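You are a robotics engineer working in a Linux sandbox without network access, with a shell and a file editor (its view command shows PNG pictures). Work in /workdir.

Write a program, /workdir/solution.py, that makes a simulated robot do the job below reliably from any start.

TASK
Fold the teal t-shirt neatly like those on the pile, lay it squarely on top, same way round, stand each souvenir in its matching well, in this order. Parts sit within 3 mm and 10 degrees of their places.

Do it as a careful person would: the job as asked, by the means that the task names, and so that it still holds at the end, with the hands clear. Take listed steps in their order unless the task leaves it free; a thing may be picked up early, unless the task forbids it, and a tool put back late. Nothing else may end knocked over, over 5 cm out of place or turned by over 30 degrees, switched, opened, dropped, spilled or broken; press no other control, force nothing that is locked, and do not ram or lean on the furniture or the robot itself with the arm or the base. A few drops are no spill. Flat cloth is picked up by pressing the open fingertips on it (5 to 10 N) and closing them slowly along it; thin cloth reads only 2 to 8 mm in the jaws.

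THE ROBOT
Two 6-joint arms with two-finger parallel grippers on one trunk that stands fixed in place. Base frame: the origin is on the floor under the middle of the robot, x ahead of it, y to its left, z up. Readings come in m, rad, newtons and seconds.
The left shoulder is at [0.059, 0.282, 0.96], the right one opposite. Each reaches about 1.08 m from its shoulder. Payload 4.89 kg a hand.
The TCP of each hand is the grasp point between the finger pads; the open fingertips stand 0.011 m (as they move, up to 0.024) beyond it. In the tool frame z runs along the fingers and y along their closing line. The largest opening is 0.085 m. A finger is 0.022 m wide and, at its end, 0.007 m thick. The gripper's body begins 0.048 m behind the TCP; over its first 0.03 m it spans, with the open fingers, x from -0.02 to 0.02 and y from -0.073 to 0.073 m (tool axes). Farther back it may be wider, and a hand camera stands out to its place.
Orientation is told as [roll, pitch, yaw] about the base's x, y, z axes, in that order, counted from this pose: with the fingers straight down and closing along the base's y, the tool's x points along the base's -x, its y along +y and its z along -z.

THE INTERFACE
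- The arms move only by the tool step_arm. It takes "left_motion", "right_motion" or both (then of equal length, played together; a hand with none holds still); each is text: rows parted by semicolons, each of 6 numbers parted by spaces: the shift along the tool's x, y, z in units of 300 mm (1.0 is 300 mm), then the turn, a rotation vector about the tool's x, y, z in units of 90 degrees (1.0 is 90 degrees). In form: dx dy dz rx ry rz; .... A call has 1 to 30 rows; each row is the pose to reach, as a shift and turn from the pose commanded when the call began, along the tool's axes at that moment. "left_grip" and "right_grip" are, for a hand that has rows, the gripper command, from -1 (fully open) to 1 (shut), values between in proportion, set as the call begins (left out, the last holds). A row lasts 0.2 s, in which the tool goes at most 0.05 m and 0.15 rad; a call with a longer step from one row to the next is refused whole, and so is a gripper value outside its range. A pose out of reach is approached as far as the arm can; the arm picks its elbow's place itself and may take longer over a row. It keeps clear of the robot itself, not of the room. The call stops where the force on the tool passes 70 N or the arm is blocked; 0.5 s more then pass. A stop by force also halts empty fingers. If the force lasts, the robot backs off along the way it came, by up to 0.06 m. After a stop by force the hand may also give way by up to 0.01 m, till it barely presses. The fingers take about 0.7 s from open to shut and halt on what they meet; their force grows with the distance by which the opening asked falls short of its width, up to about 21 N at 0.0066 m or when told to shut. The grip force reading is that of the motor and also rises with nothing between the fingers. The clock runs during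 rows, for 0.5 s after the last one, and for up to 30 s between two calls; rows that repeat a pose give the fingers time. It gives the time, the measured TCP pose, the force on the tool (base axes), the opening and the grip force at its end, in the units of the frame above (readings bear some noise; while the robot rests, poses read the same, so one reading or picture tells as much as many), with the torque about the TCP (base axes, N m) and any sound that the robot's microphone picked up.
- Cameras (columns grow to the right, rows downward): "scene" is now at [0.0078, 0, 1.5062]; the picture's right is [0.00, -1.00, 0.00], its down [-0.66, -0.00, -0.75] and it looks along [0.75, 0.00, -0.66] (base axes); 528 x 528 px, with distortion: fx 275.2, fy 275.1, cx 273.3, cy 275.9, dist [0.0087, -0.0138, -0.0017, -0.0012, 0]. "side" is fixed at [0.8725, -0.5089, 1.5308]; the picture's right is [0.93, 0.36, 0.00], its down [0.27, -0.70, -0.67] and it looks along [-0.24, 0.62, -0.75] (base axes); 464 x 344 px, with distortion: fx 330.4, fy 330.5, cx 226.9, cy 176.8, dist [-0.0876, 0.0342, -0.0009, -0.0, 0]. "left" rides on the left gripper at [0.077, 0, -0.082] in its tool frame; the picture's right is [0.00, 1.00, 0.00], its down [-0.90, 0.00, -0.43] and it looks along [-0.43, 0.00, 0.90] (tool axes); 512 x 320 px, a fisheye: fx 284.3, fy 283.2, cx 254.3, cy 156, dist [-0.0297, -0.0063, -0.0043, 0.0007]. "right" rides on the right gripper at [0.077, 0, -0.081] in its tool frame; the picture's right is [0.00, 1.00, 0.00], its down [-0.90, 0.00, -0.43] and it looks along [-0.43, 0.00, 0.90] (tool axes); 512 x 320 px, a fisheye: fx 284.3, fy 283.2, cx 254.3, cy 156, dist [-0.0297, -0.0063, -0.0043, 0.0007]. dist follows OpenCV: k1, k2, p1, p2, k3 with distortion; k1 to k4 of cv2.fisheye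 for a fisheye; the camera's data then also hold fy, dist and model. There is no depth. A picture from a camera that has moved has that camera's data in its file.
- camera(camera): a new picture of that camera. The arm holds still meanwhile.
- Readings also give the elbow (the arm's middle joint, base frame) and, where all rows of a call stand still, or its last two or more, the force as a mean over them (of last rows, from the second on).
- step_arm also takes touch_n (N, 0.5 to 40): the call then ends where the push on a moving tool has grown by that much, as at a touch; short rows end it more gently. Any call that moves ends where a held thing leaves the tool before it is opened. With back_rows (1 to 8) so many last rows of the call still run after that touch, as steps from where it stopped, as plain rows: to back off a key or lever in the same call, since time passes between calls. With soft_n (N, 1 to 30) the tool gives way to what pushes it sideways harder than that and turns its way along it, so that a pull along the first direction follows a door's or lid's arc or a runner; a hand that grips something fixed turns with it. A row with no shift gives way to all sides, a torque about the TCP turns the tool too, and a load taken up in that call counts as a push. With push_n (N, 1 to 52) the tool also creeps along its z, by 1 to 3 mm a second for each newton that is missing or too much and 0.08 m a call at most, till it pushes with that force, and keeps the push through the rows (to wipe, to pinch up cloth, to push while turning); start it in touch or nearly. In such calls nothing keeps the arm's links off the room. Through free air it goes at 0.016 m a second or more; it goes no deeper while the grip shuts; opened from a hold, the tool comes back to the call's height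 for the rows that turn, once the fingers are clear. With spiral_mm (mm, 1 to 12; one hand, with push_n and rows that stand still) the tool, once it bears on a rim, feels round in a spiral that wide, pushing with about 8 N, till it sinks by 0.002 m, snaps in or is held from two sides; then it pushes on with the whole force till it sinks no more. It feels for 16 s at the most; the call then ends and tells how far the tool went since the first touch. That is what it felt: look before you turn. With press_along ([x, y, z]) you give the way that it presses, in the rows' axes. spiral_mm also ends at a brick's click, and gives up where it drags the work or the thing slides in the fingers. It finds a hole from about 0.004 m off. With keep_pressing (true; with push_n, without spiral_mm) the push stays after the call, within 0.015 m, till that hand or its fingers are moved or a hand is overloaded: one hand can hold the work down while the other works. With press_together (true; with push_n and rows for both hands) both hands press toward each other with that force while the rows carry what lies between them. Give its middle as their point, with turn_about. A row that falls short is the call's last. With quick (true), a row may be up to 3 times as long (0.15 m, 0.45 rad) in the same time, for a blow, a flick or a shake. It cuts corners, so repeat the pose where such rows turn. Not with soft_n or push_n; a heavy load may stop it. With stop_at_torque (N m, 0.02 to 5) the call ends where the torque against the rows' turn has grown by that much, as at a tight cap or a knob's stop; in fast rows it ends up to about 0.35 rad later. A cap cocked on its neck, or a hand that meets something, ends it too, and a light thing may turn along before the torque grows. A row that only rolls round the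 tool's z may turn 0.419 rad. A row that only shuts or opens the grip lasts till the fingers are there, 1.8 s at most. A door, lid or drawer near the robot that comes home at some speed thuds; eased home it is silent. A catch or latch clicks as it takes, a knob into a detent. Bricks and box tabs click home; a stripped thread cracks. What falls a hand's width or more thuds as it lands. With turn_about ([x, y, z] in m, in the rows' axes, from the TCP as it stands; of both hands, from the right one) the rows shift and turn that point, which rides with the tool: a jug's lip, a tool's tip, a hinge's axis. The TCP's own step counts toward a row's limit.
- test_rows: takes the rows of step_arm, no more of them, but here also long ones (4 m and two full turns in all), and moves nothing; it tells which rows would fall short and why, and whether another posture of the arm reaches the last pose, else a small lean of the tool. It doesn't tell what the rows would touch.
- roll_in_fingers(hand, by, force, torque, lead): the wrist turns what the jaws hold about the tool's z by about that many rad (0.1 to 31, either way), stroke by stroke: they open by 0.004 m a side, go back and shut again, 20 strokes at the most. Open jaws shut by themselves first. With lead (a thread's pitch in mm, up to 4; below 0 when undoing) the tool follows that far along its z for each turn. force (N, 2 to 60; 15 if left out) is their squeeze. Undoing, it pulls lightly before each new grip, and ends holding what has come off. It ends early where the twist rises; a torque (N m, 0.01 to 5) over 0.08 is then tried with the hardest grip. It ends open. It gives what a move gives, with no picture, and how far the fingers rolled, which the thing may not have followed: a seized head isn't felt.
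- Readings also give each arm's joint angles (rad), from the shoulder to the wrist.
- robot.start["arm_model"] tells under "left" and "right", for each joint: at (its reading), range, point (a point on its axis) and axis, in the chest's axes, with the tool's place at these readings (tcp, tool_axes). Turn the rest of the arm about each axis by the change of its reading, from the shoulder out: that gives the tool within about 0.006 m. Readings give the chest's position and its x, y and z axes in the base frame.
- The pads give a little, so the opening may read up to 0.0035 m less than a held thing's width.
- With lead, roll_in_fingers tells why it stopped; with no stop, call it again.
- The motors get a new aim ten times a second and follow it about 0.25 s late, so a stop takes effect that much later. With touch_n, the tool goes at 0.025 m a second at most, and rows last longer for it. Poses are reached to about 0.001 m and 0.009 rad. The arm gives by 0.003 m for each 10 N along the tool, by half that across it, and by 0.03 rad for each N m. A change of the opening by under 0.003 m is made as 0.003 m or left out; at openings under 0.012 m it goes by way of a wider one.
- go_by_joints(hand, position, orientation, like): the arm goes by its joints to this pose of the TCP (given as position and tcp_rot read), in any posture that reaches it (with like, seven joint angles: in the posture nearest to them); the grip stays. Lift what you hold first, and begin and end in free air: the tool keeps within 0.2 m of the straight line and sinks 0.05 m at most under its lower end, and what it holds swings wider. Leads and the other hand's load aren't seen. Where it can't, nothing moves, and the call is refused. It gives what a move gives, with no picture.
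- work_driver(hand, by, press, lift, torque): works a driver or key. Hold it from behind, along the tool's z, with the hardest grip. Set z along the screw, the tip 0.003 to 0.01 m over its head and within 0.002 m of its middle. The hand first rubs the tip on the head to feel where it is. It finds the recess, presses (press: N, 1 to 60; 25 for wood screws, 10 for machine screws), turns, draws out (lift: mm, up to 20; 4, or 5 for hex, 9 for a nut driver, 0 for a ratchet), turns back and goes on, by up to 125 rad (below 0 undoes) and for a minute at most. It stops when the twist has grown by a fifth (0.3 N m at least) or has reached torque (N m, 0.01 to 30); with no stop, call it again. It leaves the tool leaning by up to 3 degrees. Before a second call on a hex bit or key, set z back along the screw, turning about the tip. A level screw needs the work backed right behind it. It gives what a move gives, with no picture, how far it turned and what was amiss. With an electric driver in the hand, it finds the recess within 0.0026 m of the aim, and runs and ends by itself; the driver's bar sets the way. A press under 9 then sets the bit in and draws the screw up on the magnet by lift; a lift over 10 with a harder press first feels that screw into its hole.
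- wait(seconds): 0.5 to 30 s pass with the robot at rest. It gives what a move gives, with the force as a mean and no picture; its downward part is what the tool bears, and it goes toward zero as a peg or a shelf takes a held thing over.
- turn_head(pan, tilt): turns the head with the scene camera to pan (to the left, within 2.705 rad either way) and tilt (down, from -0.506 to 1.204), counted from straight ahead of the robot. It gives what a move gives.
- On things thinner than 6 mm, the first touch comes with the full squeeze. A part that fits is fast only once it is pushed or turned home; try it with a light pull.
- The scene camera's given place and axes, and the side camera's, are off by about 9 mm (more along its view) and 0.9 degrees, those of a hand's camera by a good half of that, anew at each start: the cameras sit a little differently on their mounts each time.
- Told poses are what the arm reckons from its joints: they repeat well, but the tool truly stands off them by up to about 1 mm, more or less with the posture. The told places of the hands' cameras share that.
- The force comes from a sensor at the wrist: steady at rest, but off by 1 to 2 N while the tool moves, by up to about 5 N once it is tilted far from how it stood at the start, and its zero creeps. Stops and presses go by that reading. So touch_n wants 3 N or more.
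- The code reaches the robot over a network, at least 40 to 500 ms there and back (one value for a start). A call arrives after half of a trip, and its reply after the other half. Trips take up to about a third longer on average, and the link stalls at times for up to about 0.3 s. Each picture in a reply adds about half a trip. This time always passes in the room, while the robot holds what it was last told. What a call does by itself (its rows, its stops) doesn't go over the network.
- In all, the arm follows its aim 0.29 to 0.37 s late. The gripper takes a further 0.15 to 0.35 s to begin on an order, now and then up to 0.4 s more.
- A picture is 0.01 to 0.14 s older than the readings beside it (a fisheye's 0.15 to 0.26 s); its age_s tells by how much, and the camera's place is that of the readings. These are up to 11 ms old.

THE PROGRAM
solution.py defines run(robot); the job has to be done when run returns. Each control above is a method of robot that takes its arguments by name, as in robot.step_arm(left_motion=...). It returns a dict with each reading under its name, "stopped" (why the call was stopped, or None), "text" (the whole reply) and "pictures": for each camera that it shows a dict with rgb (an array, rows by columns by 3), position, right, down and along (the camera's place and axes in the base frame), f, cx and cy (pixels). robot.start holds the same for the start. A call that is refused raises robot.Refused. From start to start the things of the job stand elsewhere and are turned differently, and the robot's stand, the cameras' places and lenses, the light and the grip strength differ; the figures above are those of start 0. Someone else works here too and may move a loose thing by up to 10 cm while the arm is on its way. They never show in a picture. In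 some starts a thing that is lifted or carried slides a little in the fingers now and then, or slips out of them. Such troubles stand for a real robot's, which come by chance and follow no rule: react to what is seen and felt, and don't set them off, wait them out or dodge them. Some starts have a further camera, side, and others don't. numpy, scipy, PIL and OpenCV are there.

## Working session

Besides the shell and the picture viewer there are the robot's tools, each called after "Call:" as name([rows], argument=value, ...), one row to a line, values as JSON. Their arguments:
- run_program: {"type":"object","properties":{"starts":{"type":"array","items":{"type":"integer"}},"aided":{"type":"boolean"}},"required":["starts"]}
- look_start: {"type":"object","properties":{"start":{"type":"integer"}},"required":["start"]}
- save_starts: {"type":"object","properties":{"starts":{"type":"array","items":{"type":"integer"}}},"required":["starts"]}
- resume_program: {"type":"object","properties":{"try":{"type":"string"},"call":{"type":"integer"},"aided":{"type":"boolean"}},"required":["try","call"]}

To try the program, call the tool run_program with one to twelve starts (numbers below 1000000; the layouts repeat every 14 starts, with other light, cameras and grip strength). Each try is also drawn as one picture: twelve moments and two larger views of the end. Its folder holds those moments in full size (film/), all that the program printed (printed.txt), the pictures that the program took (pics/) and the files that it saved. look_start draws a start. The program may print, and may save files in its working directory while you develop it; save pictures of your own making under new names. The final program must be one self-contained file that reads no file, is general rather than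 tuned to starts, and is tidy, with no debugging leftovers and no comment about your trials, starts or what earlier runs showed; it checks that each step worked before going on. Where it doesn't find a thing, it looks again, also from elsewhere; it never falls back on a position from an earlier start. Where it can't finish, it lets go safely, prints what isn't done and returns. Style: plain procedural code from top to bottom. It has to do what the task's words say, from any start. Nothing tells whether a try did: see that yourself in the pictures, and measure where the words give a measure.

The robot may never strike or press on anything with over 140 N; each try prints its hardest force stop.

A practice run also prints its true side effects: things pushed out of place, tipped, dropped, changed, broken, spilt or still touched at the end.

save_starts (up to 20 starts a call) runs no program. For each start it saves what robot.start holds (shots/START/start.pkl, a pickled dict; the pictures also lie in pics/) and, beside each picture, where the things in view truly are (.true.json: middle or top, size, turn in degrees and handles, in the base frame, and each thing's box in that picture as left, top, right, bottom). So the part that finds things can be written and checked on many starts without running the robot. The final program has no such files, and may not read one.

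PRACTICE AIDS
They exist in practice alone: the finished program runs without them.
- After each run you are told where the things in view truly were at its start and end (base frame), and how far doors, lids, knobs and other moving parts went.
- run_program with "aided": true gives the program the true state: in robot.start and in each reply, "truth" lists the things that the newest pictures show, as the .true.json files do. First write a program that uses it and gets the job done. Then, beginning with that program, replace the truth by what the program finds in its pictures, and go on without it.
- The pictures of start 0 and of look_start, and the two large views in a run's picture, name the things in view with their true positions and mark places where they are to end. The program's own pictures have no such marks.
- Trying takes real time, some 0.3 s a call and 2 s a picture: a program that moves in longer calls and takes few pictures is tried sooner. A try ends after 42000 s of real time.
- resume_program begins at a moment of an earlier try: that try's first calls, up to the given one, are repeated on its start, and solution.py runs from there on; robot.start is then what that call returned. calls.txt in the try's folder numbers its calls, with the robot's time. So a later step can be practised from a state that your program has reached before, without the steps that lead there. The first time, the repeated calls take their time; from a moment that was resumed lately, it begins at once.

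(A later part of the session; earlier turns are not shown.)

```bash
cd /workdir && cat src/d_carry.py
```

```text
# ---------------------------------------------------------------- finding and moving rigid things

VIEWPOINTS = [(0.68, 0.22), (0.68, 0.0), (0.86, 0.3), (0.84, 0.05), (0.66, 0.42), (0.68, -0.22), (0.84, -0.2),
              (0.8, 0.5)]


def make_way(hand):
    """Send the other hand to its rest."""
    other = OTHER[hand]
    if np.linalg.norm(aim(other)[0] - rest_pose(other)[0]) > 0.05:
        travel({other: rest_pose(other)}, 0.9)


def view_from(x, y):
    """A picture of the table from a hand above this place."""
    hand = 'left' if y > -0.1 else 'right'
    make_way(hand)
    spot = vec(x, y, 1.0)
    yaw = 0.5 * outward(hand, spot)
    travel({hand: (spot, down(yaw, max(least_tilt(hand, spot, yaw) or 0, 0.05)))}, 0.9, {hand: WIDE}, settle=2)
    return photo(hand)


def looking_at(hand, point, height, yaw=None, aside=0.3):
    """The steepest pose from which a hand's camera, so high over a point, sees it clear of the fingers."""
    yaw = outward(hand, point) if yaw is None else yaw
    for lean in np.arange(0.2, 1.2, 0.05):
        axes = down(yaw, lean - aside)
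        pose = point + (UP - heading(yaw) * np.tan(lean)) * height - axes @ vec(0.077, 0, -0.082), axes
        if reachable(hand, *pose):
            break
    return pose


def survey(names):
    """Look from one place after another till the named souvenirs, or the stand, have been seen."""
    missing = list(names)
    for x, y in VIEWPOINTS:
        picture = view_from(x, y)
        for name in list(missing):
            found = find_stand(picture) if name == 'stand' else find_souvenir(picture, name)
            if found is not None:
                state[name] = found
                missing.remove(name)
                compare(name)  #D
        if not missing:
            return
    raise Setback('cannot find the ' + ' and the '.join(missing))


def hand_hull(gap):
    """Points on the fingers, the gripper's body and its camera, in tool axes."""
    sections = ((tip_depth(gap), 0.0075, 0.011), (0.005, 0.009, 0.011), (-0.012, 0.014, 0.011), (-0.025, 0.03, 0.015),
                (-0.045, 0.04, 0.02))
    fingers = [(x * half, s * (gap / 2 + y * out), z) for z, out, half in sections
               for s in (-1, 1) for x in (-1, 0, 1) for y in (0, 0.5, 1)]
    body = [(x, y, -0.06) for x in (-0.035, 0, 0.035) for y in (-0.04, 0, 0.04)]
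    camera = [(x, y, z) for x, z in ((0.059, -0.07), (0.095, -0.088), (0.082, -0.117), (0.077, -0.079))
              for y in (-0.02, 0, 0.02)]
    return np.array(fingers + body + camera)


def obstacles(skip):
    """What stands on the table, as rows of x, y, yaw, half length, half width and top."""
    rows = [(*state['stand'], STAND_SIZE[0] / 2, STAND_SIZE[1] / 2, STAND_TOP)] if skip != 'stand' else []
    for name in SOUVENIRS:
        if name != skip:
            shape = resting(name, state[name]['rest'])[0]
            low, high = shape.min(axis=0), shape.max(axis=0)
            middle = placed((low + high) / 2, state[name]['where'], 0)
            rows.append((*middle[:2], state[name]['where'][2], *(high - low)[:2] / 2, state[name]['floor'] + high[2]))
    return np.array(rows + [(x, y, 0, 0.008, 0.008, TABLE + 0.022) for x, y in state['heap']])


def room(points, boxes):
    """How far the points stay clear of the boxes and of the table."""
    x, y = points[:, :1] - boxes[:, 0], points[:, 1:2] - boxes[:, 1]
    cos, sin = np.cos(boxes[:, 2]), np.sin(boxes[:, 2])
    beside = np.maximum(np.abs(x * cos + y * sin) - boxes[:, 3], np.abs(y * cos - x * sin) - boxes[:, 4])
    return min(np.maximum(beside, 2.5 * (points[:, 2:] - boxes[:, 5])).min(), 2.5 * (points[:, 2].min() - TABLE))


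def middle_of(name, spot):
    """The middle of a souvenir at a spot."""
    origin, axes = frame_of(name, spot)
    return origin + axes @ np.mean(SOUVENIRS[name]['shape'], axis=0)


def carried(pose, before, after):
    """Where a pose gets to when it rides with a frame from `before` to `after`."""
    turn = after[1] @ before[1].T
    return after[0] + turn @ (pose[0] - before[0]), turn @ pose[1]


def grasps(name):
    """Tool poses and widths that take a souvenir between level fingers, the most upright first."""
    part, (origin, axes) = SOUVENIRS[name], frame_of(name, state[name])
    widths = part['widths']
    middle = origin + axes[:, 2] * (part['grip'] + 0.008)
    lowest = state[name]['floor'] + (part['grip'] if state[name]['rest'] is UPRIGHT else 0.003)
    tilts = 0, 0.15, -0.15, 0.3, -0.3, 0.45, -0.45, 0.6, -0.6, 0.72, -0.72, 0.8, -0.85, -1.0
    # At the end of the reach the fingertips go only as far as the middle.
    for tilt, bite in [(tilt, 0.008) for tilt in tilts] + [(0.85, 0), (-0.85, 0)]:
        for k in range(0, 24, 6 if len(widths) == 2 else 1):
            closing, width = axes @ heading(k * np.pi / 12), widths[k // 6 % len(widths)]
            if abs(closing[2]) < 0.05:
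                tool = down(bearing(closing) - np.pi / 2, tilt)
                tip = middle + tool[:, 2] * bite
                tip[2] = max(tip[2], lowest + 0.011 * abs(np.sin(tilt)))
                yield tips_at(tip, tool, width), width


def backed(pose, length=0.065):
    """The pose drawn back along the fingers."""
    return pose[0] - pose[1][:, 2] * length, pose[1]


def serves(hand, pose, rise):
    """Whether a hand reaches a pose and so far above it, clear of the table and of the other arm at rest."""
    p, axes = pose
    return (SIDE[hand] * p[1] > -0.2 and axes[2, 2] < -0.55
            and reachable(hand, p, axes) and reachable(hand, p + UP * rise, axes))


def plan_carry(name, spots):
    """The roomiest and most upright way to take a souvenir to one of the spots (best first), or None."""
    boxes, here, best = obstacles(name), frame_of(name, state[name]), None
    for pick, width in grasps(name):
        tilt = np.arccos(np.clip(-pick[1][2, 2], -1, 1))
        if best and best['score'] > 1.2 - tilt:
            break
        able = [hand for hand in HANDS if serves(hand, pick, 0.03)]
        gap = max(width, 0.028 * (name == 'pawn')) + 0.014
        clear = room(pick[0] + hand_hull(gap) @ pick[1].T, boxes) if able else -1
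        for rank, spot in enumerate(spots if clear > -0.012 else []):
            put = carried(pick, here, frame_of(name, spot))
            for hand in able:
                if serves(hand, put, 0.06):
                    least = min(clear, room(put[0] + hand_hull(width + 0.008) @ put[1].T, boxes), 0.006)
                    rolls = abs(posture(hand, *pick)[3]) + abs(posture(hand, *put)[3])
                    score = 240 * least - tilt - 0.05 * rolls - 0.02 * rank
                    if least > (0.0005 if 'well' in spot else -0.012) and (not best or score > best['score']):
                        best = dict(score=score, hand=hand, pick=pick, put=put, width=width, gap=gap, spot=spot)
            if best and best['spot'] is spot and best['pick'] is pick:
                break
    return best


def free_spots(name, xs, ys, nearest, rest=UPRIGHT, yaws=None):
    """Places on the table with room for a souvenir and the fingers, nearest to a point first."""
    boxes = obstacles(name)
    places = [vec(x, y, TABLE + 0.05) for x in xs for y in ys]
    boxes[:, 5] = 2.0
    places = sorted((p for p in places if room(p[None], boxes) > 0.042), key=lambda p: dist(p, nearest))[:10]
    return [dict(where=vec(p[0], p[1], yaw), rest=rest, floor=TABLE) for p in places
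            for yaw in ([state[name]['where'][2]] if yaws is None else yaws)]


def plan_step(name, spots):
    """A carry to the spots, or else one that stands the souvenir up or brings it where both hands reach."""
    now = state[name]
    # Far away it is seen at too flat an angle for a grasp that is true enough for its well.
    too_far = now['where'][0] >= 0.96 and any('well' in spot for spot in spots)
    direct = now['rest'] is UPRIGHT and now['floor'] == TABLE and not too_far
    plan = plan_carry(name, spots) if direct else None
    middle = np.arange(state['near'] + 0.065, 0.86, 0.025), np.arange(-0.08, 0.36, 0.025)
    turns = np.arange(8) * np.pi / 4
    if now['rest'] is not UPRIGHT:
        # One that stands on its head is turned over in two steps, by way of its side.
        rest = UPRIGHT if now['rest'][2, 2] > -0.9 else spin(SOUVENIRS[name]['falls'][0])
        plan = plan_carry(name, free_spots(name, *middle, (0.75, 0.15), rest, turns))
    if plan is None:
        # A toppled one is laid with its foot away from the robot, so that tilted fingers can stand it up.
        foot = bearing(-now['rest'][:, 2]) if now['rest'] is not UPRIGHT else None
        yaws = now['where'][2] + vec(0.7, -0.7, 0) if foot is None else -foot + vec(0, -0.5, 0.5, -1.2, 1.2)
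        plan = plan_carry(name, free_spots(name, *middle, (0.75, 0.05), now['rest'], yaws))
    if plan is None:
        raise Setback('cannot reach the ' + name)
    return plan


def holding(hand, width):
    """Whether the fingers have closed on something of this width."""
    return abs(opening(hand) - width) < 0.0045


def take(name, plan):
    """Look at a souvenir from close by and grasp it. Returns the tool's pose, or None if that has to be redone."""
    def approach():
        make_way(hand)
        travel({hand: backed(plan['pick'])}, 0.84, {hand: plan['gap']}, settle=2)

    hand, before = plan['hand'], state[name]
    approach()
    found = find_souvenir(photo(hand), name)
    if found is None:
        # It has been moved, or a neighbour spoils this view: then a look from elsewhere has to do.
        relocate(name, hand)
        found = state[name]
        if dist(found['where'], before['where']) > 0.006:
            return None
        approach()
    worse = found['misfit'] > 0.0012 > before['misfit'] or before['rest'] is not UPRIGHT
    if worse and dist(middle_of(name, found), middle_of(name, before)) < 0.012:
        found = before
    elif len(SOUVENIRS[name]['widths']) == 1 and abs(found['rest'][2, 2]) > 0.9:
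        found['where'][2] = before['where'][2]
    elif found['rest'] is UPRIGHT:
        period = np.pi if name == 'house' else np.pi / 2
        found['where'][2] = before['where'][2] + wrap(found['where'][2] - before['where'][2], period)
    state[name] = found
    compare(name)  #D
    planned, seen = frame_of(name, before), frame_of(name, found)
    if np.linalg.norm(seen[0] - planned[0]) > 0.012 or angle_between(seen[1], planned[1]) > 0.35:
        return None
    pick = carried(plan['pick'], planned, seen)
    move({hand: backed(pick, 0.04)}, 0.12)
    if move({hand: pick}, 0.025, touch_n=8):
        grip({hand: 0.0})
        log('took', name, opening(hand), force(hand))  #D
        if holding(hand, plan['width']):
            return pick
    let_go(hand, plan['gap'])
    return None


def let_go(hand, gap):
    """Open the fingers and draw them back."""
    grip({hand: gap}, 2)
    move({hand: backed(aim(hand))}, 0.2, settle=2)


def bring(hand, name, put, above=0.0):
    """Carry what the hand holds to above a pose, clear of all that stands along the way. Tells if it still holds it."""
    boxes, start, width = obstacles(name), aim(hand), opening(hand)
    way = np.linspace(start[0], put[0], 20)
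    passed = [box[5] for box in boxes if min(dist(p, box) for p in way) < 0.06 + np.hypot(box[3], box[4])]
    height = max(passed + [TABLE]) + 0.015 + max(start[0][2] - state[name]['floor'], 0.04)
    travel({hand: raised(hand, put, max(height, put[0][2] + above))}, height, speed=0.22, settle=2)
    return opening(hand) > width - 0.004


def set_down(hand, put):
    """Lower what the hand holds till it bears on something. Returns how far above the pose that was."""
    move({hand: (put[0] + UP * 0.012, put[1])}, 0.12)
    move({hand: (put[0] - UP * 0.005, put[1])}, 0.025, touch_n=4)
    return measured(hand)[0][2] - put[0][2]


def look_at_stand(hand, well=None):
    """Measure the stand anew from where the hand is. Tells whether it was seen, with the named well."""
    picture = photo(hand)
    where, wells = fit_stand(picture, state['stand'])
    log('stand wells', wells)  #D
    if not (well in wells if well else len(wells) >= max(3 - len(state['seated']), 1)):
        where = find_stand(picture)
    if where is not None:
        where[2] = state['stand'][2] + wrap(where[2] - state['stand'][2])
        state['stand'] = where
        compare('stand')  #D
    for name in state['seated']:
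        state[name]['where'] = well_of(name)
    return where is not None


def insert(hand, name, put):
    """Lower a held souvenir into its well, feeling round for the well if it bears on the rim."""
    for _ in range(3):
        before = level(state['stand'], 0), spin(UP * state['stand'][2])
        if not look_at_stand(hand, name):
            return False
        after = level(state['stand'], 0), spin(UP * state['stand'][2])
        put = carried(put, before, after)
        if dist(before[0], after[0]) < 0.01 or not reachable(hand, *put):
            break
        travel({hand: raised(hand, put, aim(hand)[0][2])}, aim(hand)[0][2], speed=0.2, settle=2)
    if not reachable(hand, *put):
        return False
    move({hand: (put[0] + UP * 0.045, put[1])}, 0.15)
    above = set_down(hand, put)
    log('insert', name, 'above', above, force(hand)); inspect(hand, name)  #D
    if name == 'pawn':
        # Held by its head, it would swivel if it were dragged, so it is lifted for each try.
        for way in np.radians([0, 180, 60, 240, 120, 300]):
            if above > 0.003:
                above = set_down(hand, (put[0] + put[1] @ heading(way) * [0.002, 0.002, 0], put[1]))
                log('tap', way, above); inspect(hand, name)  #D
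    elif above > 0.003:
        play({hand: [aim(hand)] * 3}, push_n=8, spiral_mm=4, press_along=list(aim(hand)[1].T @ -UP))
        above = measured(hand)[0][2] - put[0][2]
        log('spiral', name, 'above', above, measured(hand)[0] - put[0], force(hand)); inspect(hand, name)  #D
    return above < 0.003


def relocate(name, hand):
    """Find a souvenir again: from where the hand is, from above its last place, or else from all over the table."""
    found = find_souvenir(photo(hand), name)
    if found is None:
        travel({hand: looking_at(hand, level(aim(hand)[0], TABLE), 0.24)}, 0.86, {hand: WIDE}, settle=2)
        found = find_souvenir(photo(hand), name)
    if found is None:
        survey([name])
    else:
        state[name] = found
        compare(name)  #D


def carry(name, spots):
    """One step of a souvenir toward the spots: look, grasp, carry, set down, let go and look again."""
    if state[name]['rest'] is not UPRIGHT:
        middle = middle_of(name, state[name])
        hand = 'left' if middle[1] > -0.1 else 'right'
        make_way(hand)
        travel({hand: looking_at(hand, middle, 0.18)}, 0.86, {hand: WIDE}, settle=2)
        relocate(name, hand)
    plan = plan_step(name, spots)
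    hand, spot = plan['hand'], plan['spot']
    log('plan', name, hand, plan['score'], 'tilt', [round(np.degrees(np.arccos(min(1, -plan[k][1][2, 2])))) for k in ('pick', 'put')], spot['where'], 'well' in spot)  #D
    pick = take(name, plan)
    if pick is None:
        return
    put = carried(pick, frame_of(name, state[name]), frame_of(name, spot))
    held = bring(hand, name, put, 0.065 * ('well' in spot))
    inserted = held and 'well' in spot and insert(hand, name, put)
    if held and 'well' in spot and not inserted:
        move({hand: raised(hand, aim(hand), aim(hand)[0][2] + 0.03)}, 0.1)
        held, spot, put = bring(hand, name, pick), state[name], pick
    if not held:
        travel({hand: looking_at(hand, level(aim(hand)[0], TABLE), 0.24)}, 0.86, {hand: WIDE}, settle=2)
    else:
        if not inserted:
            set_down(hand, put)
        let_go(hand, plan['width'] + 0.009)
        state[name] = dict(spot, where=well_of(name) if inserted else spot['where'], misfit=0.002)
    if inserted and not looks_seated(photo(hand), name):
        travel({hand: looking_at(hand, level(well_of(name), STAND_TOP), 0.2)}, 0.86, {hand: WIDE}, settle=2)
        look_at_stand(hand)
        inserted = looks_seated(photo(hand), name)
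    if inserted:
        state['seated'].append(name)
    else:
        relocate(name, hand)


def seat(name):
    """Stand a souvenir in its well."""
    for _ in range(10):
        well, count = well_of(name), {'house': 2, 'cube': 4, 'tower': 4}.get(name, 12)
        yaws = sorted(well[2] + np.arange(count) * 2 * np.pi / count,
                      key=lambda yaw: abs(wrap(yaw - state[name]['where'][2])))
        carry(name, [dict(where=vec(*well[:2], yaw), rest=UPRIGHT, floor=STAND_TOP - WELL_DEPTH, well=True)
                     for yaw in yaws])
        if name in state['seated']:
            return
    raise Setback('the %s is not in its well' % name)


def stand_grasp(where, end, yaw, tilt):
    """The tool pose with one finger in the stand's middle well and the other beyond one of its ends."""
    tip = placed(vec(0, end * 0.0425, 0), where, TABLE + 0.0085 + 0.011 * abs(np.sin(tilt)))
    return tips_at(tip, down(where[2] + yaw, tilt), 0.06)


def plan_slide(goal):
    """The hand and the grasp that slide the stand farthest toward the goal, and how far that is."""
    here, boxes, plans = state['stand'], obstacles('stand'), []
    for hand, end, yaw, tilt in product(HANDS, (-1, 1), (0, np.pi), (0, 0.15, -0.15, 0.3, -0.3, 0.45, -0.45)):
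        share = -0.1
        for trial in np.linspace(0, 1, 11):
            p, axes = stand_grasp(here + (goal - here) * trial, end, yaw, tilt)
            if not serves(hand, (p, axes), 0.02) or room(p + hand_hull(0.072) @ axes.T, boxes) < 0.003:
                break
            share = trial
        if share > 0:
            roll = posture(hand, *stand_grasp(here, end, yaw, tilt))[3]
            plans.append((10 * share - abs(tilt) - 0.1 * abs(roll), hand, (end, yaw, tilt), share))
    if not plans:
        raise Setback('cannot reach the stand')
    return max(plans)[1:]


def slide_stand(goal, tolerance):
    """Slide the stand to (x, y, yaw)."""
    for _ in range(6):
        planned = state['stand']
        goal = vec(goal[0], goal[1], planned[2] + wrap(goal[2] - planned[2]))
        if dist(planned, goal) < tolerance and abs(goal[2] - planned[2]) < 10 * tolerance:
            return
        hand, grasp, share = plan_slide(goal)
        log('slide', hand, grasp, share)  #D
        make_way(hand)
        travel({hand: backed(stand_grasp(planned, *grasp), 0.08)}, 0.86, {hand: 0.072}, settle=2)
        if look_at_stand(hand) and dist(state['stand'], planned) < 0.015:
            pick, end = stand_grasp(state['stand'], *grasp), planned + (goal - planned) * share
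            move({hand: [backed(pick, 0.04), backed(pick, 0.012)]}, 0.15)
            if move({hand: pick}, 0.025, touch_n=5):
                grip({hand: 0.0})
                log('stand held', opening(hand), force(hand))  #D
                if holding(hand, 0.059):
                    move({hand: stand_grasp(end, *grasp)}, 0.15, 0.5)
                    state['stand'] = end
            let_go(hand, 0.072)
        if not look_at_stand(hand):
            survey(['stand'])
    raise Setback('the stand will not slide')


def lane_distance(p, a, b):
    """Distance of a point from the stretch between two others."""
    way = np.subtract(b[:2], a[:2])
    share = np.clip(np.subtract(p[:2], a[:2]) @ way / max(way @ way, 1e-9), 0, 1)
    return dist(p, a[:2] + way * share)


def clear_lane(goal, border):
    """Park on the left every souvenir that is right of the border or in the stand's way to the goal."""
    def in_the_way(p, margin):
        return p[1] < border + margin or lane_distance(p, state['stand'], goal) < 0.11 + margin

    def freedom(name):
        return room(level(state[name]['where'], TABLE + 0.02)[None], obstacles(name) + [0, 0, 0, 0, 0, 1])

    def drawback(p, roll):
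        edge = min(p[0] - state['near'], state['left'] - p[1])
        return dist(p, (state['near'] + roll, border + 0.05)) + 2 * max(roll - edge, 0)

    tries = dict.fromkeys(SOUVENIRS, 0)
    for _ in range(24):
        names = [name for name in SOUVENIRS
                 if in_the_way(state[name]['where'], 0) or state[name]['rest'] is not UPRIGHT]
        if not names:
            return
        name = max(names, key=lambda name: freedom(name) - 0.03 * tries[name])
        tries[name] += 1
        xs, ys = np.arange(state['near'] + 0.04, 1.0, 0.015), np.arange(border + 0.04, state['left'] - 0.04, 0.015)
        spots = [spot for x in xs for spot in free_spots(name, [x], ys, (x, border))
                 if not in_the_way(spot['where'], 0.01)]
        # It stays as far from the table's edges as it would tumble or roll if it fell over.
        roll = 0.15 if len(SOUVENIRS[name]['widths']) == 1 else 0.085
        carry(name, sorted(spots, key=lambda spot: drawback(spot['where'], roll))[:12])
    raise Setback('cannot clear the table')
```

```bash
cd /workdir && sed -n 26,62p runs/027_start63/log.txt | cut -c1-260; cat src/h_job.py
```

```text
[60.5|102] plan vase left 1.3179 tilt [0, 0] [0.778, 0.33, 0.1343] False
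[63.6|107]   see vase [0.7532, -0.1074, 0.1343] err [0.2, -0.4] 1.7 tilt 0 misfit 0.28 
[69.0|113] took vase 0.0255 [0.4, 0.0, 1.2]
[72.7|120]    !! False stopped in row 14 (left hand): the held thing left the tool; the commanded pose is now the []
[75.3|124]   see vase [0.7674, 0.3546, 3.3044] err [3.4, -22.4] -37.7 tilt 81 misfit 0.74 LYING
[75.3|125] plan pawn left 0.9033 tilt [26, 26] [0.643, 0.405, 0.1173] False
[78.4|129]   see pawn [0.8641, -0.1925, 0.1173] err [0.1, 0.5] -6.3 tilt 0 misfit 0.24 
[84.1|310] took pawn 0.02 [-1.2, 0.1, 1.2]
[91.7|324]    !! False stopped in row 4 (left hand): the force on the tool changed by as much as was asked; the c []
[94.8|329]   see pawn [0.6428, 0.4052, -0.0437] err [-0.2, 0.2] -15.5 tilt 0 misfit 0.32 
[97.4|333]   see vase [0.7676, 0.3547, 3.3076] err [3.6, -22.3] -37.5 tilt 81 misfit 0.48 LYING
[97.4|333] plan vase left -0.5139 tilt [26, 56] [0.738, 0.145, 0.0] False
[100.6|338]   see vase [0.7676, 0.3547, 3.3076] err [3.6, -22.3] -37.5 tilt 81 misfit 0.48 LYING
[106.3|345] took vase 0.0253 [-0.7, 0.2, 1.0]
[113.2|358]    !! False stopped in row 4 (left hand): the force on the tool changed by as much as was asked; the c []
[116.6|364]   see vase [0.7367, 0.1447, -0.1524] err [-1.3, 0.7] 2.3 tilt 0 misfit 0.29 
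[116.6|364] plan vase left 1.2747 tilt [0, 0] [0.778, 0.33, -0.1524] False
[121.3|371]   see vase [0.7377, 0.1435, -0.1524] err [-0.3, -0.5] 2.3 tilt 0 misfit 0.22 
[127.0|378] took vase 0.0255 [-0.2, -0.4, 0.6]
[129.6|383]    !! False stopped in row 10 (left hand): the held thing left the tool; the commanded pose is now the []
[132.6|389]   see vase [0.766, 0.3406, 5.7844] err [11.0, 20.6] 23.4 tilt 81 misfit 0.83 LYING
[134.5|392]   see vase [0.7656, 0.3402, 5.7829] err [10.6, 20.2] 23.3 tilt 81 misfit 0.45 LYING
[134.5|392] plan vase left -0.3105 tilt [26, 56] [0.738, 0.145, 0.0] False
[137.7|398]   see vase [0.7656, 0.3402, 5.7829] err [10.6, 20.2] 23.3 tilt 81 misfit 0.45 LYING
[141.3|402]    !! False stopped in row 8 (left hand): the force on the tool changed by as much as was asked; the c []
[146.8|410]   see vase [0.766, 0.3404, 5.7795] err [11.0, 20.4] 23.1 tilt 81 misfit 0.44 LYING
[146.8|410] plan vase left -0.266 tilt [26, 56] [0.738, 0.145, 0.0] False
[150.0|415]   see vase [0.766, 0.3404, 5.7795] err [11.0, 20.4] 23.1 tilt 81 misfit 0.44 LYING
[153.6|419]    !! False stopped in row 8 (left hand): the force on the tool changed by as much as was asked; the c []
[159.1|428]   see vase [0.7658, 0.3401, 5.7817] err [10.8, 20.1] 23.3 tilt 81 misfit 0.51 LYING
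[159.1|428] plan vase left -0.2698 tilt [26, 56] [0.738, 0.145, 0.0] False
[162.2|432]   see vase [0.7658, 0.3401, 5.7817] err [10.8, 20.1] 23.3 tilt 81 misfit 0.51 LYING
[165.9|436]    !! False stopped in row 8 (left hand): the force on the tool changed by as much as was asked; the c []
[171.4|444]   see vase [0.7656, 0.3404, 5.7784] err [10.6, 20.4] 23.1 tilt 81 misfit 0.49 LYING
[171.4|445] plan vase left -0.3404 tilt [26, 56] [0.738, 0.145, 0.0] False
[174.7|449]   see vase [0.7656, 0.3404, 5.7784] err [10.6, 20.4] 23.1 tilt 81 misfit 0.49 LYING
[178.3|454]    !! False stopped in row 8 (left hand): the force on the tool changed by as much as was asked; the c []


# ---------------------------------------------------------------- the job

def get_ready():
    """Measure the hand cameras, the table and all that is on it."""
    move({hand: (vec(0.66, 0.3 * SIDE[hand], 1.08), down(0, 0.5)) for hand in HANDS}, 0.35, 1.3,
         {hand: WIDE for hand in HANDS}, settle=2)
    first = {hand: photo(hand) for hand in HANDS}
    state['mount'] = {hand: mount_error(first[hand], opening(hand))[0] for hand in HANDS}
    state['left'] = table_reach(remounted(first['left'], state['mount']['left']), (0.8, 1.0, 0.1, 0.85), LEFT)
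    points, pictures = find_shirt(y=-0.1)
    state['near'] = -table_reach(pictures[0], (0.45, 0.8, -0.2, 0.2), -AHEAD)
    state['heap'] = np.unique(np.round(points[:, :2] / 0.016), axis=0) * 0.016
    log('table', state['near'], state['left'])  #D
    survey([*SOUVENIRS, 'stand'])
    state['stand_home'] = state['stand']


def clear_table():
    """Make room for the shirt: the souvenirs and the stand go to the left."""
    goal = vec(0.93, max(0.355, state['stand'][1]), state['stand'][2])
    clear_lane(goal, 0.29)
    slide_stand(goal, 0.02)
    state['heap'] = []


def fold_and_pile(last_try):
    """Open the shirt out, fold it and lay it on the pile. On the last try it goes there even if it is not neat."""
    tag('rope')  #D
    width = take_hem(spread_out())
    tag('laydown')  #D
    lay_face_down(width)
    tag('sides')  #D
    points, _ = find_shirt()
    if not lies_spread(points) and not last_try:
        raise Setback('the shirt does not lie flat')
    strip = fold_sides(points)
    tag('half')  #D
    fold_half(*strip)
    points, _ = find_shirt(x=0.72, z=TABLE + 0.012)
    neat = is_neat(points)
    if neat or last_try:
        state['border'] = points[:, 1].min() - 0.01
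        tag('fetch')  #D
        fetch_pile()
        tag('lay')  #D
        lay_on_pile(points)
        tag('result')  #D
        views('result')  #D
        if not lies_squarely(view_of_pile(state['pile']), state['pile']):
            raise Setback('the shirt does not lie squarely on the pile')
    if not neat:
        raise Setback('the shirt is not folded neatly')


def trouble_with(step, *arguments):
    """Do a step. Returns why it failed, or None."""
    try:
        step(*arguments)
    except (Setback, state['robot'].Refused) as trouble:
        log('TROUBLE', traceback.format_exc()); print(DEV['tag'], trouble); views('trouble')  #D
        return str(trouble)
    except (ValueError, IndexError):
        log('TROUBLE', traceback.format_exc()); print(DEV['tag'], 'value error'); views('trouble')  #D
        return 'what the cameras show cannot be measured'
    return None


def do_shirt():
    """Fold the shirt onto the pile, starting over after a setback as long as it is not on the pile."""
    clear_table()
    for last_try in (False, False, True):
        trouble = trouble_with(fold_and_pile, last_try)
        if not trouble:
            return
        put_down()
        if state['top'] > PILE_TOP:
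            break
        if 'home' in state:
            return_pile()
    raise Setback(trouble)


def run(robot):
    """Do the job, and print what could not be done."""
    state.update(robot=robot, reading=robot.start, mount={}, table_colour={}, seated=[], heap=[], top=PILE_TOP)
    state['aim'] = {hand: measured(hand) for hand in HANDS}
    tag('ready')  #D
    trouble = trouble_with(get_ready)
    if trouble:
        print('Not done: the shirt and the souvenirs;', trouble)
        return
    tag('clear')  #D
    troubles = {'the shirt': trouble_with(do_shirt)}
    if 'home' in state:
        tag('return')  #D
        troubles['the pile'] = trouble_with(return_pile)
    tag('stand')  #D
    troubles['the stand'] = trouble_with(slide_stand, state['stand_home'], 0.006)
    for name in 2 * list(SOUVENIRS):
        if name not in state['seated']:
            tag('seat-' + name)  #D
            troubles['the ' + name] = trouble_with(seat, name)
    travel({hand: rest_pose(hand) for hand in HANDS}, 0.9, {hand: WIDE for hand in HANDS})
    for what, trouble in troubles.items():
        if trouble:
            print('Not done:', what + ';', trouble)
```

```bash
cd /workdir && cat src/a_base.py
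```

```text
"""Fold the teal t-shirt, lay it on the pile and stand the souvenirs in their wells.

The middle of the table is cleared first. The shirt is opened out by its corners, laid face down
and folded with both hands. The pile is slid within reach of both hands for the packet, then pile
and stand go back where they were and the souvenirs are set into their wells.
"""
from itertools import product

import cv2
import numpy as np
from scipy.ndimage import binary_fill_holes
from scipy.spatial.transform import Rotation

HANDS = ('left', 'right')
OTHER = {'left': 'right', 'right': 'left'}
SIDE = {'left': 1, 'right': -1}
AHEAD, LEFT, UP = np.eye(3)
FINGERS_DOWN = np.diag([-1.0, 1.0, -1.0])
WIDE = 0.085
TABLE = 0.74

# What is known so far: the last readings, the commanded poses and where the things are.
state = {}


class Setback(Exception):
    """A step did not work out."""


# ---------------------------------------------------------------- geometry

def vec(*values):
    return np.array(values, float)


def unit(v):
    return np.asarray(v, float) / max(np.linalg.norm(v), 1e-12)


def dist(a, b):
    """Distance as seen from above."""
    return float(np.hypot(a[0] - b[0], a[1] - b[1]))


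def level(p, z):
    """The place p at the height z."""
    return vec(p[0], p[1], z)


def heading(angle):
    """The level direction at this angle to the left of straight ahead."""
    return vec(np.cos(angle), np.sin(angle), 0)


def bearing(v):
    """The angle of a direction as seen from above."""
    return float(np.arctan2(v[1], v[0]))


def wrap(angle, period=2 * np.pi):
    return (angle + period / 2) % period - period / 2


def spin(rotvec):
    """The matrix of a rotation vector."""
    return Rotation.from_rotvec(np.asarray(rotvec, float)).as_matrix()


def angle_between(a, b):
    return Rotation.from_matrix(a.T @ b).magnitude()


def down(yaw=0.0, tilt=0.0, roll=0.0):
    """Tool axes with the fingers down, tilted toward the heading `yaw` and closing across it."""
    return Rotation.from_euler('xyz', [roll, -tilt, yaw]).as_matrix() @ FINGERS_DOWN


def blend(a, b, share):
    """The pose (position, axes) part of the way from a to b."""
    turn = Rotation.from_matrix(a[1].T @ b[1]).as_rotvec()
    return a[0] + (b[0] - a[0]) * share, a[1] @ spin(turn * share)


def tip_depth(gap):
    """How far the fingertips stand beyond the TCP."""
    return np.sqrt(0.0572 ** 2 - (gap / 2 - 0.0054) ** 2) - 0.0328


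def tips_at(point, axes, gap=0.0):
    """The tool pose that puts the fingertips at a point."""
    return np.asarray(point, float) - axes[:, 2] * tip_depth(gap), axes


# ---------------------------------------------------------------- reach

def arm_base(hand):
    return vec(0.06, 0.42 * SIDE[hand], 0.96)


def outward(hand, p):
    """The bearing of a place from the arm's base."""
    return bearing(np.asarray(p) - arm_base(hand))


def posture(hand, p, axes):
    """Stretch of the two long links, the three wrist angles and the height of the forearm's end, with the elbow up."""
    s, z = -SIDE[hand], axes[:, 2]
    wrist = np.asarray(p) - 0.242 * z - arm_base(hand)
    plane = bearing(wrist) - np.arcsin(np.clip(s * 0.134 / np.hypot(wrist[0], wrist[1]), -1, 1))
    u, v = heading(plane), heading(plane + np.pi / 2)
    link = unit(np.cross(z, v))
    x, y = (wrist - 0.1 * link) @ u, wrist[2] - 0.1 * link[2]
    stretch = np.hypot(x, y)
    elbow = np.arccos(np.clip((stretch ** 2 - 0.425 ** 2 - 0.392 ** 2) / (2 * 0.425 * 0.392), -1, 1))
    shoulder = np.arctan2(x, y) - np.arctan2(0.392 * np.sin(elbow), 0.425 + 0.392 * np.cos(elbow))
    pitch = shoulder + elbow + np.arctan2(link[2], link @ u)
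    roll = s * np.arctan2(np.cross(link, -axes[:, 0]) @ z, link @ -axes[:, 0])
    return stretch, pitch, np.arccos(np.clip(s * z @ v, -1, 1)), roll, y + arm_base(hand)[2]


def reachable(hand, p, axes, limit=0.806):
    """Whether the arm reaches a pose with its forearm clear of the table."""
    stretch, pitch, bend, roll, forearm = posture(hand, p, axes)
    joints_allow = -1.05 < pitch < 4.65 and 0.3 < bend < 2.84 and abs(roll) < 2.95
    return 0.2 < stretch < limit and joints_allow and forearm > TABLE + 0.11


def raised(hand, pose, z):
    """The pose lifted toward the height z as far as the arm reaches."""
    for height in np.arange(z, pose[0][2], -0.01):
        if posture(hand, level(pose[0], height), pose[1])[0] < 0.809:
            return level(pose[0], height), pose[1]
    return pose


def least_tilt(hand, tip, yaw, rise=0.04):
    """The least tilt toward the heading `yaw` with which the fingertips reach a place, or None."""
    for tilt in np.arange(0, 0.8, 0.04):
        if reachable(hand, *tips_at(tip + UP * rise, down(yaw, tilt))):
            return tilt
    return None


# ---------------------------------------------------------------- motion

def call(control, **arguments):
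    """Use one of the robot's controls and keep the readings."""
    reply = getattr(state['robot'], control)(**arguments)
    if 'left_position' in reply:
        state['reading'] = reply
    return reply


def measured(hand):
    """The pose that the hand reads."""
    roll, pitch, yaw = state['reading'][hand + '_tcp_rot']
    return np.array(state['reading'][hand + '_position']), down(yaw, -pitch, roll)


def opening(hand):
    return state['reading'][hand + '_grip_width']


def force(hand):
    return np.array(state['reading'][hand + '_force'])


def aim(hand):
    """The pose that the hand was last sent to."""
    return state['aim'][hand]


def play(paths, grips=None, **options):
    """One call of step_arm through the given poses. Tells whether it ran to its end."""
    for hand, path in paths.items():
        origin, axes = aim(hand)
        rows = [np.r_[axes.T @ (p - origin) / 0.3, Rotation.from_matrix(axes.T @ r).as_rotvec() / (np.pi / 2)]
                for p, r in path]
        options[hand + '_motion'] = ';'.join(' '.join('%.5f' % value for value in row) for row in rows)
        if grips and hand in grips:
            options[hand + '_grip'] = float(np.clip(1 - 2 * grips[hand] / WIDE, -1, 1))
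    reply = call('step_arm', **options)
    done = not reply['stopped'] and 'out of reach' not in reply['text']
    for hand, path in paths.items():
        kept = done and 'push_n' not in options and np.linalg.norm(measured(hand)[0] - path[-1][0]) < 0.02
        state['aim'][hand] = path[-1] if kept else measured(hand)
    check_reply(reply, paths, done)  #D
    return done


def move(ways, speed=0.2, turn=0.7, grips=None, settle=0, **options):
    """Move hands together through poses (hand -> pose or list of poses), in m/s and rad/s."""
    ways = {hand: way if isinstance(way, list) else [way] for hand, way in ways.items()}
    paths = {hand: [aim(hand)] for hand in ways}
    for goals in zip(*ways.values()):
        legs = [(paths[hand][-1], goal) for hand, goal in zip(ways, goals)]
        seconds = max(max(np.linalg.norm(b[0] - a[0]) / speed, angle_between(a[1], b[1]) / turn) for a, b in legs)
        rows = int(np.ceil(seconds / 0.2 - 1e-4))
        for hand, (a, b) in zip(ways, legs):
            paths[hand] += [blend(a, b, (k + 1) / rows) for k in range(rows)]
    paths = {hand: (path[1:] or path) + path[-1:] * settle for hand, path in paths.items()}
    if speed > 0.24 or turn > 0.74:
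        options['quick'] = True
    for first in range(0, len(next(iter(paths.values()))), 30):
        if not play({hand: path[first:first + 30] for hand, path in paths.items()}, grips, **options):
            return False
        grips = None
    return True


def grip(grips, rows=3):
    """Set the openings (hand -> m) while the arms hold still."""
    return play({hand: [aim(hand)] * rows for hand in grips}, grips)


def travel(goals, height=0.86, grips=None, speed=0.35, settle=0):
    """Take hands to poses by going up, across and down, never rolling a wrist through its stop."""
    ways = {}
    for hand, goal in goals.items():
        start, end = raised(hand, aim(hand), height), raised(hand, goal, height)
        middle = blend(start, end, 0.5)
        rolls = [posture(hand, *blend(start, end, s))[3] for s in np.linspace(0, 1, 12)]
        if np.abs(np.diff(rolls)).max() > 2.0:
            middle = middle[0], middle[1] @ spin(UP * np.pi)
        ways[hand] = [start, within_reach(hand, middle), end, goal]
    done = move(ways, speed, 1.3, grips, settle)
    if settle:
        # At rest in free air the reading is the commanded pose; this drops what presses and stops have left over.
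        for hand in goals: log('drift', hand, (measured(hand)[0] - aim(hand)[0]) * 1000, angle_between(measured(hand)[1], aim(hand)[1])) if np.linalg.norm(measured(hand)[0] - aim(hand)[0]) > 0.0015 else 0  #D
        state['aim'].update({hand: measured(hand) for hand in goals})
    return done


def within_reach(hand, pose):
    """The pose drawn back toward the arm's base until the arm reaches it."""
    p, axes = pose
    while posture(hand, p, axes)[0] > 0.81 and dist(p, arm_base(hand)) > 0.5:
        p = p - heading(outward(hand, p)) * 0.01
    return p, axes


def rest_pose(hand):
    return vec(0.55, 0.42 * SIDE[hand], 1.03), down()
```

```bash
cd /workdir && ls runs/027_start63 | head; ls runs/027_start63/pics | head -80 | tr '\n' ' '; cat dev/t57.py; cat dev/t55.py; cat dev/show.py
```

```text
calls.txt
film
film.png
log.txt
pics
printed.txt
s001_ready_left.pkl
s002_ready_right.pkl
s003_ready_left.pkl
s004_ready_right.pkl
000_left.json 000_left.png 000_right.json 000_right.png 000_scene.json 000_scene.png 000_side.json 000_side.png 002_left.json 002_left.png 003_right.json 003_right.png 005_left.json 005_left.png 007_right.json 007_right.png 011_left.json 011_left.png 013_left.json 013_left.png 024_left.json 024_left.png 027_left.json 027_left.png 038_left.json 038_left.png 041_left.json 041_left.png 052_left.json 052_left.png 055_left.json 055_left.png 063_left.json 063_left.png 065_left.json 065_left.png 077_left.json 077_left.png 079_left.json 079_left.png 082_left.json 082_left.png 093_left.json 093_left.png 096_left.json 096_left.png 103_left.json 103_left.png 105_left.json 105_left.png 108_left.json 108_left.png 115_left.json 115_left.png 117_left.json 117_left.png 124_left.json 124_left.png 126_left.json 126_left.png 133_left.json 133_left.png 136_left.json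 136_left.png 142_left.json 142_left.png 145_left.json 145_left.png 152_left.json 152_left.png 154_left.json 154_left.png 161_left.json 161_left.png 163_left.json 163_left.png 170_left.json 170_left.png 172_left.json 172_left.png """t57.py RUN PATTERN [FIRST LAST]: small pictures with the tool's place and the call number"""
exec(open('/workdir/dev/load.py').read())
run=sys.argv[1]; ims=[]
nums=[int(os.path.basename(f)[:3]) for f in sorted(glob.glob('/workdir/runs/%s/pics/*.json'%run)) if int(os.path.basename(f)[:3])>0 and not f.endswith('true.json')]
a,b=(int(sys.argv[3]),int(sys.argv[4])) if len(sys.argv)>3 else (0,999)
for f in files(run,sys.argv[2]):
    k=int(os.path.basename(f)[1:4])
    if not a<=k<=b: continue
    p=pickle.load(open(f,'rb')); cam=f[:-4].split('_')[-1]; im=cv2.resize(p['rgb'],None,fx=0.6,fy=0.6,interpolation=cv2.INTER_AREA)
    cv2.putText(im,'s%d c%d %s %s'%(k,nums[k-1],cam[0],np.round(p['state'][cam+'_position'],2)),(3,12),0,0.42,(0,0,255),1); ims.append(im)
save(ims,5)
"""t55.py RUN FIRST LAST NAMES: what find_souvenir makes of pictures"""
exec(open('/workdir/dev/load.py').read())
run,a,b=sys.argv[1],int(sys.argv[2]),int(sys.argv[3]); names=sys.argv[4].split(',')
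ims=[]; fs=[f for f in files(run,'.') if a<=int(os.path.basename(f)[1:4])<=b]
load_look([fs[0]]); keep={}
for f in fs:
    p=load_look([f])[0]; state.update(keep); s=os.path.basename(f)[:-4]+' '+str(p['state'][p['cam']+'_position'].__class__(np.round(p['state'][p['cam']+'_position'],3).tolist()))
    im=p['rgb'].copy()
    for n in names:
        r=find_souvenir(p,n)
        if r: 
            s+=' | %s %s up %.2f fl %.3f mis %.2f'%(n,r['where'].round(3),r['rest'][2,2],r['floor'],1000*r['misfit']); keep[n]=r
            o,ax=frame_of(n,r); h=cv2.convexHull(project(p,o+np.array(SOUVENIRS[n]['shape'])@ax.T).astype(np.int32)); cv2.polylines(im,[h],True,(0,0,255),1)
        else: s+=' | %s -'%n
    print(s); cv2.putText(im,os.path.basename(f)[:-4],(3,12),0,0.45,(255,0,0),1); ims.append(im)
save(ims,3)
import sys, glob, pickle, cv2, numpy as np, os
def tile(ims, cols):
    H=max(i.shape[0] for i in ims); W=max(i.shape[1] for i in ims)
    ims=[np.pad(i,((0,H-i.shape[0]),(0,W-i.shape[1]),(0,0))) for i in ims]
    while len(ims)%cols: ims.append(ims[0]*0)
    return np.vstack([np.hstack(ims[i:i+cols]) for i in range(0,len(ims),cols)])
if __name__=='__main__':
    d=sorted(glob.glob('/workdir/runs/*'))[-1] if sys.argv[1]=='last' else glob.glob('/workdir/runs/%s*'%sys.argv[1])[0]
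    pat=sys.argv[2] if len(sys.argv)>2 else ''
    cols=int(sys.argv[3]) if len(sys.argv)>3 else 3
    sc=float(sys.argv[4]) if len(sys.argv)>4 else 1
    ims=[]
    import re
    for f in sorted(glob.glob(d+'/s[0-9]*.pkl')):
        if not re.search(pat,os.path.basename(f)): continue
        p=pickle.load(open(f,'rb')); im=p['rgb']
        if im.shape[0]==528: im=im[92:436]
        im=cv2.resize(im,None,fx=sc,fy=sc,interpolation=cv2.INTER_CUBIC if sc>1 else cv2.INTER_AREA)
        cv2.putText(im,os.path.basename(f)[:-4],(3,14),0,0.5,(255,0,0),1); ims.append(im)
    cv2.imwrite('/workdir/v/a.png',tile(ims,cols)[...,::-1]); print(d,len(ims))
```

```bash
cd /workdir && sed -n 40,130p runs/027_start63/calls.txt | cut -c1-200
```

```text
40 59.0 s step_arm
41 60.5 s step_arm
42 60.7 s camera
43 63.6 s step_arm
44 63.6 s camera
45 64.9 s step_arm
46 67.3 s step_arm
47 69.0 s step_arm
48 72.7 s step_arm
49 75.3 s step_arm
50 75.4 s camera
51 78.4 s step_arm
52 78.5 s camera
53 79.8 s step_arm
54 82.1 s step_arm
55 84.1 s step_arm
56 88.9 s step_arm
57 90.0 s step_arm
58 91.7 s step_arm
59 93.2 s step_arm
60 94.8 s step_arm
61 94.9 s camera
62 97.4 s step_arm
63 97.5 s camera
64 100.6 s step_arm
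65 100.7 s camera
66 102.0 s step_arm
67 104.3 s step_arm
68 106.3 s step_arm
69 110.3 s step_arm
70 111.6 s step_arm
71 113.2 s step_arm
72 115.0 s step_arm
73 116.6 s step_arm
74 116.7 s camera
75 121.3 s step_arm
76 121.4 s camera
77 122.6 s step_arm
78 125.0 s step_arm
79 127.0 s step_arm
80 129.6 s step_arm
81 132.6 s step_arm
82 132.7 s camera
83 134.5 s step_arm
84 134.6 s camera
85 137.7 s step_arm
86 137.9 s camera
87 139.1 s step_arm
88 141.3 s step_arm
89 142.5 s step_arm
90 144.1 s step_arm
91 146.8 s step_arm
92 146.9 s camera
93 150.0 s step_arm
94 150.1 s camera
95 151.3 s step_arm
96 153.6 s step_arm
97 154.7 s step_arm
98 156.3 s step_arm
99 159.1 s step_arm
100 159.2 s camera
101 162.2 s step_arm
102 162.3 s camera
103 163.6 s step_arm
104 165.9 s step_arm
105 167.1 s step_arm
106 168.6 s step_arm
107 171.4 s step_arm
108 171.6 s camera
109 174.7 s step_arm
110 174.8 s camera
111 176.0 s step_arm
112 178.3 s step_arm
113 179.4 s step_arm
114 181.0 s step_arm
115 183.8 s step_arm
116 183.9 s camera
117 186.9 s step_arm
118 187.1 s camera
119 188.3 s step_arm
120 190.6 s step_arm
121 191.8 s step_arm
122 193.4 s step_arm
123 196.2 s step_arm
124 196.3 s camera
125 199.4 s step_arm
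126 199.5 s camera
127 200.7 s step_arm
128 203.1 s step_arm
129 204.2 s step_arm
130 205.8 s step_arm
```

```bash
cd /workdir && python3 - <<'E'
import cv2,glob,numpy as np
fs=sorted(glob.glob('runs/027_start63/pics/*_left.png'))
print([f[-12:-9] for f in fs])
sel=[f for f in fs if int(f[-12:-9]) in (82,93,96,103)]
ims=[cv2.resize(cv2.imread(f),None,fx=1.4,fy=1.4,interpolation=cv2.INTER_CUBIC) for f in sel]
cv2.imwrite('v/a.png',np.vstack([np.hstack(ims[:2]),np.hstack(ims[2:4])]))
E
sed -n 1,70p src/c_things.py
```

```text
['000', '002', '005', '011', '013', '024', '027', '038', '041', '052', '055', '063', '065', '077', '079', '082', '093', '096', '103', '105', '108', '115', '117', '124', '126', '133', '136', '142', '145', '152', '154', '161', '163', '170', '172', '179', '181', '188', '190', '196', '199', '209', '211', '221', '223', '231', '233', '240', '243', '249', '251', '253', '261', '263', '273', '275', '280', '285', '287', '290', '292', '294', '300', '304', '307', '310', '312', '313', '315', '317', '319', '326', '328', '330', '339', '342', '347', '351', '354', '356', '362', '366', '369', '371', '376', '380', '382', '386']

# ---------------------------------------------------------------- the stand and the souvenirs

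def block(x, y, *heights):
    """The corners of a rectangle, at each of these heights."""
    return [(a * x / 2, b * y / 2, z) for z in heights for a in (-1, 1) for b in (-1, 1)]


def turned(*rings):
    """Points on rings given as (radius, height)."""
    return [(r * np.cos(a), r * np.sin(a), z) for r, z in rings for a in np.arange(16) * np.pi / 8]


STAND_SIZE, STAND_TOP, WELL_DEPTH = (0.096, 0.144), TABLE + 0.014, 0.006
UPRIGHT = np.eye(3)

# shape: corners of the hull, from the middle of the foot. widths: across x and y, or one for a round part.
# grip: height of the fingertips. well, hole: middle and size in the stand. falls: how it lies when toppled.
SOUVENIRS = {
    'house': dict(shape=block(0.036, 0.024, 0, 0.0225) + block(0.036, 0, 0.036), widths=(0.036, 0.024), grip=0.012,
                  well=(0, 0), hole=(0.0372, 0.0255), falls=[(1.571, 0, 0), (0, 1.571, 0)]),
    'cube': dict(shape=block(0.023, 0.023, 0, 0.025) + block(0.025, 0.025, 0.001, 0.024), widths=(0.025, 0.025),
                 grip=0.012, well=(0.0237, 0.0446), hole=(0.0265, 0.0265), falls=[]),
    'vase': dict(shape=turned((0.0097, 0), (0.013, 0.024), (0.0092, 0.046)), widths=(0.026,), grip=0.012,
                 well=(0.0237, -0.0446), hole=(0.0213,), falls=[(1.42, 0, 0), (3.1416, 0, 0)]),
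    'pawn': dict(shape=turned((0.0135, 0), (0.0135, 0.005), (0.0105, 0.037), (0.006, 0.0405), (0, 0.044)),
                 widths=(0.020,), grip=0.024, well=(-0.0217, 0.0446), hole=(0.0295,), falls=[(1.68, 0, 0)]),
    'tower': dict(shape=block(0.016, 0.016, 0, 0.040) + block(0, 0, 0.054), widths=(0.016, 0.016), grip=0.022,
                  well=(-0.0217, -0.0446), hole=(0.0175, 0.0175), falls=[(1.571, 0, 0)]),
}


def placed(points, where, z):
    """Points of a thing's own frame with the thing at (x, y, yaw) and the height z."""
    return np.asarray(points, float) @ spin(UP * where[2]).T + level(where, z)


def well_rims(names):
    """Points round the rims of these souvenirs' wells, and points a little onward, in the stand's frame."""
    points, onward = [], []
    for part in (SOUVENIRS[name] for name in names):
        for k in range(16):
            angle = k * np.pi / 8 if len(part['hole']) == 1 else k // 4 * np.pi / 2
            out, along = heading(angle), heading(angle - np.pi / 2)
            if len(part['hole']) == 1:
                point = out * part['hole'][0] / 2
            else:
                point = (out + along * (k % 4 - 1.5) * 0.45) * vec(*part['hole'], 0) / 2
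            points.append(point + vec(*part['well'], 0))
            onward.append(points[-1] + along * 0.001)
    return np.array(points), np.array(onward)


def top_view(picture, image, box, step, z):
    """An image as it lies on the level plane z, and the places of the cells. box is (x0, x1, y0, y1)."""
    xs, ys = np.arange(box[0], box[1], step), np.arange(box[2], box[3], step)
    places = np.stack(np.broadcast_arrays(xs[:, None], ys[None], z), -1)
    return sample(image, project(picture, places)), places


def fit_stand(picture, guess):
    """The stand's (x, y, yaw) near a guess, by the rims of its empty wells, and the names of the wells that fit."""
    def rims(names):
        points = well_rims(names)
        return lambda where: [project(picture, placed(p, where, STAND_TOP)) for p in points]

    names = [name for name in SOUVENIRS if name not in state['seated']]
    outline, points = rims(names), well_rims(names)[0]
    side = 1.5 * normals_of(*outline(guess))
    turns = (-0.08, -0.04, 0, 0.04, 0.08) if len(names) > 2 else (0,)
```

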